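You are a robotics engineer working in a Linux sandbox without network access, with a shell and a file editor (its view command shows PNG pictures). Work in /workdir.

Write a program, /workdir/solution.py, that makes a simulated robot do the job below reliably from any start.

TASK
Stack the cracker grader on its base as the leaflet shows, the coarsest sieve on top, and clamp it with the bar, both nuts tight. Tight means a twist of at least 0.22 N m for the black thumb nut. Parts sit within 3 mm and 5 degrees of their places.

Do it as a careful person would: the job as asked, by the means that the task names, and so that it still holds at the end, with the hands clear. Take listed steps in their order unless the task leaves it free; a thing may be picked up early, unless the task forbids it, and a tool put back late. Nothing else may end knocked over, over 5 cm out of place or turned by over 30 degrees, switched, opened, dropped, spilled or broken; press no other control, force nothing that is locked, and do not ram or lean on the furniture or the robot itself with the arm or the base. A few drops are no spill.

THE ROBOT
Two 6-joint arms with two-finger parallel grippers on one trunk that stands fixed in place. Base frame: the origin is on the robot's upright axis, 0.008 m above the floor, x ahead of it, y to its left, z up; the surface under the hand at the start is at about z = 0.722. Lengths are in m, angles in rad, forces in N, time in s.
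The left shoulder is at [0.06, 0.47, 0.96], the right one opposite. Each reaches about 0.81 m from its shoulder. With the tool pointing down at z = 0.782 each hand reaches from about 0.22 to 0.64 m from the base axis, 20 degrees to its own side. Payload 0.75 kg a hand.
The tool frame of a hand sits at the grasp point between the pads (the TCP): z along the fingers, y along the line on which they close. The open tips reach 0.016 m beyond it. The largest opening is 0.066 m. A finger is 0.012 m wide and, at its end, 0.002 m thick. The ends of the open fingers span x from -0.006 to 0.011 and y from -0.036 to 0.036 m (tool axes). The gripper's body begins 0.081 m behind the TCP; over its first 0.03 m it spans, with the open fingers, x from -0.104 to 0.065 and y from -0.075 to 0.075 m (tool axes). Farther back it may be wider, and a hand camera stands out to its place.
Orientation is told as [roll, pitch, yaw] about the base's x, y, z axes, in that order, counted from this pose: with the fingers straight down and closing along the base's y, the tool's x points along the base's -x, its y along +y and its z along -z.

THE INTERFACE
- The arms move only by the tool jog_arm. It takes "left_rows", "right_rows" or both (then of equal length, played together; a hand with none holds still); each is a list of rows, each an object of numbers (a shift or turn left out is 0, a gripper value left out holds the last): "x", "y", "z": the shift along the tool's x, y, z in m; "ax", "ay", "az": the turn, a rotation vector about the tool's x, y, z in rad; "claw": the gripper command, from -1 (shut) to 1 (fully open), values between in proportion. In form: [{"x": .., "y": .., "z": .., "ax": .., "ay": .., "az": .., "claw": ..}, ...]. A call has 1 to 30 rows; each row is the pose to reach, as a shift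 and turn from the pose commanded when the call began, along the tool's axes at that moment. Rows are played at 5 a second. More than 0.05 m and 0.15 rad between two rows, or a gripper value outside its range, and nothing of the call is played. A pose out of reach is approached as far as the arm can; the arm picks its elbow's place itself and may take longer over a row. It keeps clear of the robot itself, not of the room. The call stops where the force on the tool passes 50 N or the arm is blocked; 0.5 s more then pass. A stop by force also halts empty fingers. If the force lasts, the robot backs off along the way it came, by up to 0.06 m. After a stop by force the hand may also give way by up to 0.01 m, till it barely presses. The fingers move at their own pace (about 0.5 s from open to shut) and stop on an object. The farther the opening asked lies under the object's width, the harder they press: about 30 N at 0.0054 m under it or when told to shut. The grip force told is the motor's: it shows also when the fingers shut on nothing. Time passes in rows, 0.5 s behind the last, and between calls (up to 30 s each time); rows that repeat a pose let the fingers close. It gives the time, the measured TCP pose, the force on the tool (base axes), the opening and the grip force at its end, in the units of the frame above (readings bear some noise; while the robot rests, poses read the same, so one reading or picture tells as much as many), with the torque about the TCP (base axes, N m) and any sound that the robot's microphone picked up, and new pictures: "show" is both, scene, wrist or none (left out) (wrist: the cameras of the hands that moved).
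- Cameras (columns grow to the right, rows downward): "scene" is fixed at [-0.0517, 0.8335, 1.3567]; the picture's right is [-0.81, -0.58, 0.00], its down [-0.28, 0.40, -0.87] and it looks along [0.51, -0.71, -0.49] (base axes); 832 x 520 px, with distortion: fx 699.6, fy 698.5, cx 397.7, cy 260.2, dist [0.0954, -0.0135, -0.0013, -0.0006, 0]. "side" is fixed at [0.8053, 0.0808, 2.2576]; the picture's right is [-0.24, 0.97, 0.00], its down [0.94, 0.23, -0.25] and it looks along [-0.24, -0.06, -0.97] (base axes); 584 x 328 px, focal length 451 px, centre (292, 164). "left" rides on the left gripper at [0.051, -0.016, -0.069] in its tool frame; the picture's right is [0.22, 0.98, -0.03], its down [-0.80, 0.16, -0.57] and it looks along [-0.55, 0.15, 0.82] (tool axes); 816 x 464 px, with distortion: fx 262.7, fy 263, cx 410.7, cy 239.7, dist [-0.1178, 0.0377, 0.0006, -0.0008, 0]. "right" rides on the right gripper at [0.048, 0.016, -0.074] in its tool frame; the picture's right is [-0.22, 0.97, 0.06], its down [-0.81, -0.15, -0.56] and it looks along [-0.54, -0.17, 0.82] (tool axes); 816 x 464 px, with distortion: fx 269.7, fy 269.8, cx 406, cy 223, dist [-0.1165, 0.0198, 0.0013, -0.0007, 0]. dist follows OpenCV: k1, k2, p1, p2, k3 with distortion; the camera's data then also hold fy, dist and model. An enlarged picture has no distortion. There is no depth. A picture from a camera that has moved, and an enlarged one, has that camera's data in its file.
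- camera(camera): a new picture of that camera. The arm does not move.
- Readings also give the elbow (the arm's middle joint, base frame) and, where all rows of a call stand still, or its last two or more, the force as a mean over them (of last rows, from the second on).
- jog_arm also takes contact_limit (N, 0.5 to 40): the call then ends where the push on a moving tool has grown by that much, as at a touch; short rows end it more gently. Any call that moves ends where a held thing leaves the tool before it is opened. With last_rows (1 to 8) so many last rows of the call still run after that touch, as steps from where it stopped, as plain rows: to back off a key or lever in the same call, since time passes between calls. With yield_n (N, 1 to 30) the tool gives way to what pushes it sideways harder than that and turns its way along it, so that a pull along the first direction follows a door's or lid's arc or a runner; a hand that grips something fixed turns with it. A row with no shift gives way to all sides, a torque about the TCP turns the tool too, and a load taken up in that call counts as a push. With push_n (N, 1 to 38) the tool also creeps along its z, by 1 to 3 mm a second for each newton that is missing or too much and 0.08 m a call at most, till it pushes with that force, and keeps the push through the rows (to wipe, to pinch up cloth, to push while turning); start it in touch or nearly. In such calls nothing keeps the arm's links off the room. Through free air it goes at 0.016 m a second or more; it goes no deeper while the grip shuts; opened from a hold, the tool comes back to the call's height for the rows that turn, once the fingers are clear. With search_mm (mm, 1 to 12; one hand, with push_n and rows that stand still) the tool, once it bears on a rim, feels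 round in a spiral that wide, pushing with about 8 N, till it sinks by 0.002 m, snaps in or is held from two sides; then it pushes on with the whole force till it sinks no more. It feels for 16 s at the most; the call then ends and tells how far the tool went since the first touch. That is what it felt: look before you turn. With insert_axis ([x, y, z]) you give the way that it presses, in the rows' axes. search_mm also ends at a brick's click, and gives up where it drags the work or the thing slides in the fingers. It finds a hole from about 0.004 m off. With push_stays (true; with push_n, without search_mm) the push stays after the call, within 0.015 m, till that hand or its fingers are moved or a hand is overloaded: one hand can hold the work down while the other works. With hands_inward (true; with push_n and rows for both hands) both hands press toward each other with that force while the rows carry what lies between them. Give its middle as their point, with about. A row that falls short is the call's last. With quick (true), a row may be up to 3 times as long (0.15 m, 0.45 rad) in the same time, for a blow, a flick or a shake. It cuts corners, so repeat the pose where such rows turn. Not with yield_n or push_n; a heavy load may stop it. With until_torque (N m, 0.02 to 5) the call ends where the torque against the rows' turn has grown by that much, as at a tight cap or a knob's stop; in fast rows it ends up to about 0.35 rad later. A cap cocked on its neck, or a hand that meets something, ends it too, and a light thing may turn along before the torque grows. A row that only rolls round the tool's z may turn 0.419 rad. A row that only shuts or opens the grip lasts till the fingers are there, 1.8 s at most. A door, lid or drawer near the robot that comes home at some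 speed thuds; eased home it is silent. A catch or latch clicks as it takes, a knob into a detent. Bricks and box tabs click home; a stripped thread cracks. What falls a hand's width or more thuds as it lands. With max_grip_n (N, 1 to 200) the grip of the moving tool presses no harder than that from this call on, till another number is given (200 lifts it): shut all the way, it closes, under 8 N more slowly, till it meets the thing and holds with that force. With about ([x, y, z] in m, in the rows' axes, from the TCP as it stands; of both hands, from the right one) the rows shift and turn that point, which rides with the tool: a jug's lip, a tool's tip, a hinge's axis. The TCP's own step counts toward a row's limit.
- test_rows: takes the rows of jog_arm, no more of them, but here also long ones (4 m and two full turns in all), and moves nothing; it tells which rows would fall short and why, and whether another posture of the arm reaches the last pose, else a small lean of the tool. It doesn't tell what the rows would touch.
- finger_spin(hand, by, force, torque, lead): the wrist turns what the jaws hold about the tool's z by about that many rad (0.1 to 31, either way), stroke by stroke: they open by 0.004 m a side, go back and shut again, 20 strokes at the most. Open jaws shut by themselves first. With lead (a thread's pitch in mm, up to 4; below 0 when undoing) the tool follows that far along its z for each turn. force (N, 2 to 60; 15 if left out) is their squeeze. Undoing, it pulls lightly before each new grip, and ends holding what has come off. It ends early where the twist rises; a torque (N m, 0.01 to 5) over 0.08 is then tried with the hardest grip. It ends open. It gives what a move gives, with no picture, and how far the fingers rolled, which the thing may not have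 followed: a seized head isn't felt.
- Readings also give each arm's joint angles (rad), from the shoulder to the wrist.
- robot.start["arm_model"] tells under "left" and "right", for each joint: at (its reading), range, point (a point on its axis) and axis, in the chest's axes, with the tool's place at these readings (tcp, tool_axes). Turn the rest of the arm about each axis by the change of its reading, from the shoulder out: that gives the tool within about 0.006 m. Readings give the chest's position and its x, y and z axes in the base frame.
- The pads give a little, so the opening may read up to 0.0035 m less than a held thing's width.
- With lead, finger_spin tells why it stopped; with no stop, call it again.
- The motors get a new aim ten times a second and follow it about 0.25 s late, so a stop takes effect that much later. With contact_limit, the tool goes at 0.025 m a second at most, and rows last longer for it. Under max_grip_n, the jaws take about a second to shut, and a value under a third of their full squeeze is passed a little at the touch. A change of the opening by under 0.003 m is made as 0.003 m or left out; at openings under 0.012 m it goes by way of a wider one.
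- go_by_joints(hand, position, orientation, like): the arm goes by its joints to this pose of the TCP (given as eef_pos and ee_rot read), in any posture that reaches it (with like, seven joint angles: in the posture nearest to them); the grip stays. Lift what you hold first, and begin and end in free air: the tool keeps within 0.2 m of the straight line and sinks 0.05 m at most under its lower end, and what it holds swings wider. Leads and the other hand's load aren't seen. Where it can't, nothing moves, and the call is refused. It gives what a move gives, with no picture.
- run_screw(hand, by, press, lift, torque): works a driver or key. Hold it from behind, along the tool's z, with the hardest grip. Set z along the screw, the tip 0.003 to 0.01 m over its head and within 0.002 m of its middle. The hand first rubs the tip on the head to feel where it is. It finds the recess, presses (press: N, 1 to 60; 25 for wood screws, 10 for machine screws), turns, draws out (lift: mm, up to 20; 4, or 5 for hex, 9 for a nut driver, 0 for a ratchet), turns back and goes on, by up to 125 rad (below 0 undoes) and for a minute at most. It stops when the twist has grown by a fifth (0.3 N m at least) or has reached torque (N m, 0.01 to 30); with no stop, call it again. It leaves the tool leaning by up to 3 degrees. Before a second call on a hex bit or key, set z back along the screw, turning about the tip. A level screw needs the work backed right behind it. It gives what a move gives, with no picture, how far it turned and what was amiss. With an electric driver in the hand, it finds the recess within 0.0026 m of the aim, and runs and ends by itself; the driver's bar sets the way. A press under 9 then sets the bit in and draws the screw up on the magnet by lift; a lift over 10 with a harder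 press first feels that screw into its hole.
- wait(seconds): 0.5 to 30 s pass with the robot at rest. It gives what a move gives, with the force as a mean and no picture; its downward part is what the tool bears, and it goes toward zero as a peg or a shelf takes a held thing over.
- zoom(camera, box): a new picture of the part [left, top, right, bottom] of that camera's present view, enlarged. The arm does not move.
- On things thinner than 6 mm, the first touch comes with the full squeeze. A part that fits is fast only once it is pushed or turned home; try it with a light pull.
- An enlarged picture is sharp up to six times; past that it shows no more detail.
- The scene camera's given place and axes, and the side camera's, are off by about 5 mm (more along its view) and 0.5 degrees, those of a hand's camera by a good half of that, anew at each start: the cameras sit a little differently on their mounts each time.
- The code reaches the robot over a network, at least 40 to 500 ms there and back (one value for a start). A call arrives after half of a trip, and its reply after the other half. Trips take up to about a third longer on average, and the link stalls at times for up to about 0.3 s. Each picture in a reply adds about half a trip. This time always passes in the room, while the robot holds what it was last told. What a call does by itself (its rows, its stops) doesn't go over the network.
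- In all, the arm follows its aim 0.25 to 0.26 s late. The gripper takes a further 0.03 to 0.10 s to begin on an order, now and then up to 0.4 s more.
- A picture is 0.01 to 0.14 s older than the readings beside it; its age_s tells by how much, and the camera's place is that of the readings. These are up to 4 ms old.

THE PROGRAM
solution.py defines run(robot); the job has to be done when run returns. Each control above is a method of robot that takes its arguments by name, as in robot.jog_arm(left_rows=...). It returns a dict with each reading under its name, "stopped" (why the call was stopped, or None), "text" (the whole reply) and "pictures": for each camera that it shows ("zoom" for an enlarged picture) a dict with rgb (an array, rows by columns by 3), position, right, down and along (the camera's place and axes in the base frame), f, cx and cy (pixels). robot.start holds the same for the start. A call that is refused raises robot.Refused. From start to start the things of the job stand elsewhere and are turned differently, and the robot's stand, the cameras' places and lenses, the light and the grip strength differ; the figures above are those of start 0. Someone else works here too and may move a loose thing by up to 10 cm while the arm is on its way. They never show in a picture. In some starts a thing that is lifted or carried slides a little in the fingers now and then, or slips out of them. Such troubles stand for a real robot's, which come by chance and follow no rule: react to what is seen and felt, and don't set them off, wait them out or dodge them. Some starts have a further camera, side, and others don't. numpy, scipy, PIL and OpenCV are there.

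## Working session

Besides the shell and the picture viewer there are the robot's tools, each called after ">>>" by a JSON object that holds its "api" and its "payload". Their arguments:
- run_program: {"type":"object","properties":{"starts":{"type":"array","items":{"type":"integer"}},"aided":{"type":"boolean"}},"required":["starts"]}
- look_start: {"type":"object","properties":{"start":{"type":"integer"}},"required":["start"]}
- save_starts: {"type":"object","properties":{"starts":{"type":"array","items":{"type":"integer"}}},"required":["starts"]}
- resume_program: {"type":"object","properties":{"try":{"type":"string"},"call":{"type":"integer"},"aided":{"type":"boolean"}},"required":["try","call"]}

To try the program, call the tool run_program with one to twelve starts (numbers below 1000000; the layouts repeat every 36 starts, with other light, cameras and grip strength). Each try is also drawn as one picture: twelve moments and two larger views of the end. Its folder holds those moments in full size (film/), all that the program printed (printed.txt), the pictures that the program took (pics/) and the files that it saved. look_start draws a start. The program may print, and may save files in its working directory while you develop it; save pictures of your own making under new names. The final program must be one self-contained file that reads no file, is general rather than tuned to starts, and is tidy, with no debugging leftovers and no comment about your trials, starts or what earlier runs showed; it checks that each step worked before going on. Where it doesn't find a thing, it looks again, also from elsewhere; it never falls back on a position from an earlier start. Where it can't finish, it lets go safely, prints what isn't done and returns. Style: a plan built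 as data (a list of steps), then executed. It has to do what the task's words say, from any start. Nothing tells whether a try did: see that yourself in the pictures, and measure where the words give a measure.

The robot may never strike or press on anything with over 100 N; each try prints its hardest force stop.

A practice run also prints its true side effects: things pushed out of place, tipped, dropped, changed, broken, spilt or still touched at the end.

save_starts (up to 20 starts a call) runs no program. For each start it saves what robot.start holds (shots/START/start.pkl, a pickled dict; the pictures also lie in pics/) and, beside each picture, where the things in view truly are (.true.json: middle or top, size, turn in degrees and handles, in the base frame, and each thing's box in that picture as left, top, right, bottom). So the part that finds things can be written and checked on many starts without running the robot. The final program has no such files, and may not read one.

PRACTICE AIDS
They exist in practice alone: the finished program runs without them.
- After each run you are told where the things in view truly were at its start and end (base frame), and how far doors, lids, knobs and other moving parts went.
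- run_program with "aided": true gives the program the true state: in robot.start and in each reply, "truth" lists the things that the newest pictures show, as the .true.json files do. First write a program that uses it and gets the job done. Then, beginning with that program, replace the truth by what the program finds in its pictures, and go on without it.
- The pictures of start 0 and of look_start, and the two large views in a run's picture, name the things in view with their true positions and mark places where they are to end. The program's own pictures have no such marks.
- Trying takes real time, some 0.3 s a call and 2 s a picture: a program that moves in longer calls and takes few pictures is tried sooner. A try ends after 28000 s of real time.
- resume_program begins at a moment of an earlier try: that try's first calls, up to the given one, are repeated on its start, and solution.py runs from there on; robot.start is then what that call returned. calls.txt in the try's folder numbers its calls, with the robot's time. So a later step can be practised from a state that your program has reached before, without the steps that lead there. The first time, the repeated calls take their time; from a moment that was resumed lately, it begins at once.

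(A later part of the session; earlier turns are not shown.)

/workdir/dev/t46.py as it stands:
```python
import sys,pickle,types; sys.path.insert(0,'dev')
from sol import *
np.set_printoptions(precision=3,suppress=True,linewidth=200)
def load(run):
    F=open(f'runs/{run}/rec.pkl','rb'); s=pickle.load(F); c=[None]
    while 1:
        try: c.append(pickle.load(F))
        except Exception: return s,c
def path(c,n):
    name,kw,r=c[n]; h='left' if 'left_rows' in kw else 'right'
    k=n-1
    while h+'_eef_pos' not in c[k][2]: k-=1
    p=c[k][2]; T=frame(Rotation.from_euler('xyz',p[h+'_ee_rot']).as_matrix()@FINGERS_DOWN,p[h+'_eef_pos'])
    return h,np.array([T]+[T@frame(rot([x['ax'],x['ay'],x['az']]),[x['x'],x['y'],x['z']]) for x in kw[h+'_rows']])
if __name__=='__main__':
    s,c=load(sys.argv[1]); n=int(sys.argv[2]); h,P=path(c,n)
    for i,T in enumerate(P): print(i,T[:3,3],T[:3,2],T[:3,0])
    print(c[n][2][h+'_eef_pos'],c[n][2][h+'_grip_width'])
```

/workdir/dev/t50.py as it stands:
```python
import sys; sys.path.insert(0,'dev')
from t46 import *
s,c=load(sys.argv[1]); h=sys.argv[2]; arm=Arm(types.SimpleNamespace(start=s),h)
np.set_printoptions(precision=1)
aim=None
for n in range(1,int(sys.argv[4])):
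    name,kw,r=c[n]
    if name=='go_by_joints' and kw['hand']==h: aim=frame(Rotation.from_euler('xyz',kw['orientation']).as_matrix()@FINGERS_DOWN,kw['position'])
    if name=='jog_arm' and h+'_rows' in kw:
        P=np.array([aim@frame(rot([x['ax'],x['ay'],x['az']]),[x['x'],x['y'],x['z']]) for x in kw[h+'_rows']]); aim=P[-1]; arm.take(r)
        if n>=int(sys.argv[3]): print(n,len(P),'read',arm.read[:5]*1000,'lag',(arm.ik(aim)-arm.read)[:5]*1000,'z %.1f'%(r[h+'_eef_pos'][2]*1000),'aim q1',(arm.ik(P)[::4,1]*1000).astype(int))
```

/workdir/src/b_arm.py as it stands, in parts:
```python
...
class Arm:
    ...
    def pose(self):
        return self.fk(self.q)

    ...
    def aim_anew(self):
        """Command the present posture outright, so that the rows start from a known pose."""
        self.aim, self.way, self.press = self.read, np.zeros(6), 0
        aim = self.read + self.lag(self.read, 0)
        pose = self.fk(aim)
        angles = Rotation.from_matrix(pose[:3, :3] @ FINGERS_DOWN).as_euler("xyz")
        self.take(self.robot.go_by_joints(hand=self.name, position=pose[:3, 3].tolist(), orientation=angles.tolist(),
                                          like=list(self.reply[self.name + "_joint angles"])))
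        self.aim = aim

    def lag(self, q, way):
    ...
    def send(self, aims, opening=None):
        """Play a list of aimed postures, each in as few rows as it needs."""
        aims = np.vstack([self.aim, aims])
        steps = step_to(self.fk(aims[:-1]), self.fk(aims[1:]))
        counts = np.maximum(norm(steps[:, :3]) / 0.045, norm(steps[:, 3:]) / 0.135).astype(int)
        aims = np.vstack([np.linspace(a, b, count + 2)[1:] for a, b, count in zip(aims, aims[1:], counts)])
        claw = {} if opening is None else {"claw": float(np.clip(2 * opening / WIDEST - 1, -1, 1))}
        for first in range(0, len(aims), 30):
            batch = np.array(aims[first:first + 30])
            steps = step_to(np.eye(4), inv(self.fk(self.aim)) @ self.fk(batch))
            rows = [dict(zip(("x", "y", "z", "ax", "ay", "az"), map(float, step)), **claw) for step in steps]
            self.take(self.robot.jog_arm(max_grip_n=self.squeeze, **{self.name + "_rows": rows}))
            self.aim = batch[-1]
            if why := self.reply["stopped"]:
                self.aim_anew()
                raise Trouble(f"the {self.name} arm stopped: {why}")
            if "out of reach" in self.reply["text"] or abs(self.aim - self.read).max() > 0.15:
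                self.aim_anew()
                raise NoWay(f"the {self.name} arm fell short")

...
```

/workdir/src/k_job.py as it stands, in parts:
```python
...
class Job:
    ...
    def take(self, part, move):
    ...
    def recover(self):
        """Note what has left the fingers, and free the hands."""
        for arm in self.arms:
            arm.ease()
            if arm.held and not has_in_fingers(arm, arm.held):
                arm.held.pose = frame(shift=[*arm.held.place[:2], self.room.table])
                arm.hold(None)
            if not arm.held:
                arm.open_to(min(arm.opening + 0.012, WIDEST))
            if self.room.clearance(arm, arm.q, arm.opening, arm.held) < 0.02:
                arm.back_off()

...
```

```bash
cd /workdir && python3 dev/t50.py 043_start3013 left 440 527 | cut -c1-110 | tail -22;  python3 dev/t50.py 043_start3013 left 556 606 | cut -c1-110 | sed -n '1,16p;34,40p'; dev/lg 043_start3013 | grep "swing 0.00" | sed -n 5,9p | cut -c1-100
```

```text
473 30 read [  94.5 -159.6 1747.4   21.4 1455.6] lag [ 20.  -39.9 -12.8 -22.6  11.3] z 1058.3 aim q1 [ 743  64
474 1 read [  94.3 -161.1 1749.1   23.4 1455.5] lag [ 20.2 -38.4 -14.4 -24.7  11.4] z 1058.2 aim q1 [-199]
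480 19 read [ -228.4   883.9  1426.1 -1547.5  1450.6] lag [ -4.  -28.1 -26.6 -22.6  19.6] z 932.5 aim q1 [-136
482 27 read [ -265.8  1278.    699.3 -1357.6  1892.3] lag [ -4.7 -25.2 -36.7 -25.2  14. ] z 918.0 aim q1 [ 874
500 22 read [  83.9 -162.1 1742.    10.2 1449.7] lag [ 34.6 -37.5 -14.2 -29.5   6.5] z 1060.8 aim q1 [1175  96
512 19 read [ -226.3   902.2  1426.3 -1566.8  1455.1] lag [ -5.8 -28.3 -26.4 -22.1  17.5] z 927.2 aim q1 [-136
515 1 read [ -226.8   901.8  1426.6 -1567.1  1454.7] lag [ -5.3 -27.9 -26.7 -21.8  17.9] z 927.3 aim q1 [873]
516 30 read [-714.5  841.2  624.3 -274.8 1667.6] lag [ -1.8 -29.1 -36.5  -2.1  18.4] z 1003.3 aim q1 [832 792 
517 11 read [-787.7  918.   505.2  -25.6 1732.7] lag [ -1.6 -22.1 -56.7  -0.9  31.2] z 990.4 aim q1 [823 860 8
519 3 read [-774.7  918.3  552.7  -18.9 1684.7] lag [  2.5 -62.5 -44.2  -0.6  24.8] z 976.1 aim q1 [856]
520 1 read [-782.3  917.1  548.1  -15.9 1680.3] lag [  0.7 -74.2 -39.7  -3.6  16.7] z 978.1 aim q1 [842]
521 1 read [-783.3  904.2  545.   -18.9 1680.1] lag [  1.7 -71.1 -36.5  -0.6  16.9] z 986.0 aim q1 [833]
522 5 read [-783.8  916.1  641.2  -10.4 1607.6] lag [ -1.3 -32.8 -36.7  -1.7  19.2] z 950.8 aim q1 [841 883]
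524 1 read [-783.5  915.5  642.3  -10.8 1606.2] lag [ -2.7 -67.5 -47.   -1.3  20.7] z 950.8 aim q1 [847]
525 1 read [-783.1  906.7  633.   -11.1 1609. ] lag [ -4.3 -69.  -46.3  -1.   17.8] z 958.3 aim q1 [837]
526 1 read [-783.8  903.3  627.5  -12.  1608.5] lag [ -5.  -66.8 -44.4  -0.1  18.3] z 961.8 aim q1 [836]
556 30 read [-779.7  952.1  583.9   -7.1 1622.2] lag [ -7.  -35.7 -28.4  -3.6  14.6] z 948.3 aim q1 [839 882 8
558 1 read [-772.8  950.2  553.8  -17.  1653.3] lag [  3.9 -41.5 -17.7  -1.9   6.2] z 958.4 aim q1 [908]
559 1 read [-772.5  951.5  546.1  -15.7 1661.6] lag [  3.6 -42.8 -10.   -3.2  -2.1] z 960.0 aim q1 [908]
560 7 read [-766.7  965.5  373.4  -23.1 1803.7] lag [  1.2  -8.6 -17.   -0.6   7.8] z 1003.5 aim q1 [930 952]
563 17 read [-1406.    862.5   847.7   897.3  1462.6] lag [ -4.7 -46.3  -7.1   8.4   4. ] z 991.8 aim q1 [904 
567 30 read [-645.8  612.3 1278.3 -464.5 1204.6] lag [  4.3 -40.5   0.  -11.1  -1.9] z 935.4 aim q1 [810 802 7
568 21 read [ -266.8   605.3  1496.2 -1221.7  1121.8] lag [  5.8 -42.9   9.7 -14.1  -2. ] z 962.9 aim q1 [571 
570 30 read [-1107.6   455.3  1603.1   727.6  1114.2] lag [ -5.  -41.7  10.7  13.2  -1. ] z 934.8 aim q1 [558 
571 10 read [-1319.3   417.9  1638.1  1218.3  1109.6] lag [ -2.3 -41.3   6.   10.9   1.4] z 1003.7 aim q1 [408
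578 1 read [-1321.5   418.7  1638.3  1214.   1111.8] lag [ -0.1 -42.    5.7  15.2  -0.8] z 1002.8 aim q1 [376]
579 30 read [-794.4  679.5  913.5  -38.1 1437.1] lag [  5.6  -4.8 -12.7  -6.5   0.8] z 993.1 aim q1 [421 459 4
580 3 read [-767.2  711.1  857.7  -91.4 1478.3] lag [ 2.  -7.2 -9.9 -3.8 -1.1] z 994.5 aim q1 [689]
582 4 read [-780.6  722.6  895.4  -75.6 1427.5] lag [ -1.6 -12.3  15.   -1.9 -14.3] z 977.2 aim q1 [705]
583 5 read [-773.6  727.3  972.2  -92.  1343.1] lag [  3.1  -7.9   9.9  -1.8 -10.7] z 952.2 aim q1 [715 719]
585 23 read [-784.2  969.4  551.8  -61.8 1736.2] lag [ -4.8 -10.5 -13.6   1.2   7. ] z 950.1 aim q1 [719 746 8
586 4 read [-795.4  994.4  506.6  -37.3 1771.5] lag [-4.9  5.   8.3  3.4 -4.8] z 949.9 aim q1 [958]
604 27 read [-778.2  726.5  977.3  -83.1 1341.9] lag [ -2.3 -46.2   1.5  -0.6  -6.6] z 950.9 aim q1 [938 914 8
605 4 read [-765.6  748.5  942.  -108.6 1379. ] lag [ 7.2 11.9 -2.5 -9.6  0.2] z 950.4 aim q1 [680]
 530 883 swing 0.00 left 35.9 open 40.0 T 0.03 [-3.6 -0.6 -6.1] Fz 4.2 T(442 84 945 y-102 t0) T(459 
 534 909 swing 0.00 left 31.0 open 40.3 T -0.11 [1. 1.6 -6.7] Fz 2.7 T(441 84 944 y8 t0) T(459 -1 83
 538 936 swing 0.00 left 26.1 open 40.5 T -0.03 [-3. 0.2 -7.3] Fz 4.6 T(442 84 943 y88 t0) T(459 0 8
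 543 962 swing 0.00 left 21.2 open 40.5 T 0.02 [-1.7 0.1 -5.6] Fz 0.4 T(441 86 942 y175 t0) T(458 1 
 547 989 swing 0.00 left 16.4 open 40.2 T -0.04 [-3.4 -0.5 -6.1] Fz 1.4 T(440 86 941 y-103 t0) T(458
```

```bash
cd /workdir && python3 dev/t50.py 043_start3013 left 325 400 | cut -c1-100 | head -12; python3 - <<'EOF'
import sys; sys.path.insert(0,'/workdir/dev')
from t46 import *
s,c=load('043_start3013'); print('stopped' in s)
for n in range(350,357): print(n,c[n][0],[k for k in c[n][1] if 'rows' in k or k=='hand'],c[n][2].get('left_eef_pos'),c[n][2].get('left_force'))
EOF
```

```text
325 1 read [-867.6  900.5  775.4   -6.1 1057.8] lag [  0.4 -14.5  -8.1  -1.3  -3.6] z 935.4 aim q1 [
326 1 read [-864.8  900.   775.    -8.3 1059.7] lag [ 5.6 -8.3 -7.7  0.9 -8.5] z 935.7 aim q1 [891]
327 1 read [-860.9  900.8  774.1   -7.6 1054.7] lag [ 4.  -5.9 -6.9  0.3 -7.1] z 935.9 aim q1 [894]
328 1 read [-860.4  902.1  775.5   -8.1 1051.1] lag [-2.5 -5.2 -5.   0.8 -3.5] z 934.9 aim q1 [896]
329 1 read [-862.8  902.2  776.4   -6.1 1051. ] lag [-1.5 -4.1 -2.9 -1.2 -3.5] z 934.5 aim q1 [898]
330 1 read [-862.9  908.8  777.6   -6.  1050.2] lag [-1.5 -9.1 -2.3 -1.3 -2.7] z 930.0 aim q1 [899]
331 1 read [-862.9  909.6  776.9   -6.  1050.2] lag [-1.5 -7.8 -0.   5.2 -6.1] z 929.8 aim q1 [901]
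332 1 read [-864.6  910.   776.9    0.5 1049.7] lag [ 0.2 -5.7 -0.  -0.4 -5.7] z 929.6 aim q1 [904]
333 1 read [-864.5  910.1  777.    -0.7 1049.5] lag [ 0.1 -3.9  0.4  0.8 -5.5] z 929.5 aim q1 [906]
336 1 read [-864.3  910.2  775.9    0.2 1055.5] lag [-2.3 -3.9 -9.9 -0.  -1.2] z 929.4 aim q1 [906]
337 1 read [-865.2  910.6  769.1   -2.9 1061.9] lag [  2.1 -29.8  -1.2   2.8  -9.4] z 931.2 aim q1 [
338 1 read [-865.   910.5  769.5   -1.8 1061.6] lag [  2.  -29.7  -1.6   1.7  -9. ] z 931.1 aim q1 [
True
350 jog_arm ['right_rows'] [0.4598, 0.0012, 0.9566] [0.6, 0.8, -8.1]
351 jog_arm ['right_rows'] [0.4598, 0.0012, 0.9566] [0.0, 1.0, -7.2]
352 jog_arm ['right_rows'] [0.4595, 0.0014, 0.9565] [-11.6, 12.5, -5.1]
353 go_by_joints ['hand'] [0.4595, 0.0014, 0.9565] [-11.9, 12.3, -4.7]
354 jog_arm ['left_rows'] [0.4589, 0.0015, 0.9522] [3.8, -5.5, 5.0]
355 jog_arm ['left_rows'] [0.4584, 0.002, 0.9518] [-12.3, 14.4, -6.0]
356 jog_arm ['right_rows'] [0.4584, 0.002, 0.9518] [-12.8, 13.9, -5.8]
```

```bash
cd /workdir && cat > dev/sub.py <<'EOF'
def sub(f,a,b):
    s=open(f).read(); assert s.count(a)==1,(f,a,s.count(a)); open(f,'w').write(s.replace(a,b))
EOF
PYTHONPATH=dev python3 - <<'EOF'
from sub import sub
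sub('src/b_arm.py','''            if why := self.reply["stopped"]:
                self.aim_anew()
                raise''','''            if why := self.reply["stopped"]:
                raise''')
sub('src/b_arm.py','''        self.take(self.robot.go_by_joints(hand=self.name, position=pose[:3, 3].tolist(), orientation=angles.tolist(),
                                          like=list(self.reply[self.name + "_joint angles"])))
        self.aim = aim
''','''        with contextlib.suppress(self.robot.Refused):
            self.take(self.robot.go_by_joints(hand=self.name, position=pose[:3, 3].tolist(), orientation=angles.tolist(),
                                              like=list(self.reply[self.name + "_joint angles"])))
            self.aim = aim
''')
sub('src/k_job.py','''        """Note what has left the fingers, and free the hands."""
''','''        """Note what has left the fingers, and free the hands. A stop of one arm drops the aims of both."""
        if any(arm.reply["stopped"] for arm in self.arms):
            for arm in self.arms:
                arm.aim_anew()
''')
EOF
grep -n "except\|suppress" src/*.py; dev/mk; cat src/h_find.py | grep -v DBG | sed -n 45,110p
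```

```text
src/b_arm.py:110:        with contextlib.suppress(self.robot.Refused):
src/f_room.py:151:                with contextlib.suppress(NoWay):
src/k_job.py:555:            except Trouble:
src/l_plan.py:32:        except (Trouble, robot.Refused) as trouble:
src/l_plan.py:35:            with contextlib.suppress(Trouble, robot.Refused):
            best = np.where(score > best[0], np.broadcast_arrays(score, height, yaw), best)
    score, height, yaw = best
    peaks = np.argwhere((score == ndimage.maximum_filter(score, 15)) & (score > 0.1))
    return [frame(about(Z, yaw[i, j]), cells[i + margin, j + margin] + Z * height[i, j])
            for i, j in sorted(peaks, key=lambda at: -score[tuple(at)])[:30]]


def colour_of(thing, views, things):
    """The name of the colour that the pictures show where the thing is believed to be."""
    colours = []
    for radius, z in thing.shape.swatches:
        points = thing.at(radius * heading(np.arange(32) * np.pi / 16) + Z * z)
        samples = np.vstack([view.colours(points)[view.sees(points, things + [thing], thing)] for view in views])
        colours.append(np.log(np.median(samples, 0) + 8) if len(samples) else np.full(3, np.nan))
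    if not colours:
        return "pale"
    red, green, blue = colours[0]
    signs = {"red": red - green > 0.7, "yellow": green - blue > 0.75, "blue": blue - red > 0.5,
             "black": np.mean(colours[-1] - colours[0]) > 0.2, "pale": True}
    return max(signs, key=signs.get)


def follow_guess(thing, guess, views, things):
    """Search for a thing around a guess, if there is one."""
    if guess:
        thing.pose = guess.pose
        search(thing, guess.doubt, views, things)


def slips(part):
    """Guesses at how a part has slipped; in a hand it swings most easily about the line on which the fingers close."""
    swung = []
    if isinstance(part.carrier, Arm):
        turns = about(part.carrier.pose[:3, 1], np.outer([0.06, 0.12, 0.18, 0.25], [1, -1]).ravel())
        swung = frame(turns, part.pivot) @ frame(shift=-part.pivot) @ part.pose
    return [Guess(part.pose, doubt_of(1.5 * MM, 1.5 * MM, 0.07, 0.04)),
            *(Guess(pose, doubt_of(MM, MM, 0.025, 0.01)) for pose in swung),
            Guess(part.pose, doubt_of(5 * MM, 3.5 * MM, 0.07, 0.04))]


def recognise(thing, doubt, views, things, by_colour=True, least=0.5, guesses=()):
    """Fit a thing near where it is believed to be, if need be also from other guesses; False, leaving its pose,
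    where it is not there. Glare can hide its colour, so that counts only where its edges are not plain."""
    def fit(guess):
        follow_guess(thing, guess, views, things)
        standing_out = search(thing, doubt, views, things)
        match = refine({thing: doubt}, views, things)
        plain = match > 0.8 and standing_out > 0.25
        return match * (standing_out > 0.08 and (plain or not by_colour or colour_of(thing, views, things) == thing.colour))
    return best_fit(fit, zip([None, *guesses]), [thing, *things], least)


def find(thing, doubt, views, things, middle, half, heights):
    """Look for a thing in a whole area, with its foot at one of the heights; whether it was found."""
    before, others = thing.pose, [other for other in things if other is not thing]
    for thing.pose in likely_poses(thing, views, middle, half, heights):
        if (all(other.distance(thing.place + Z * thing.height / 2) > 5 * MM for other in others)
                and colour_of(thing, views, others) == thing.colour
                and recognise(thing, doubt, views, others, least=CLEAR_MATCH)):
            return True
    thing.pose = before
    return False
```

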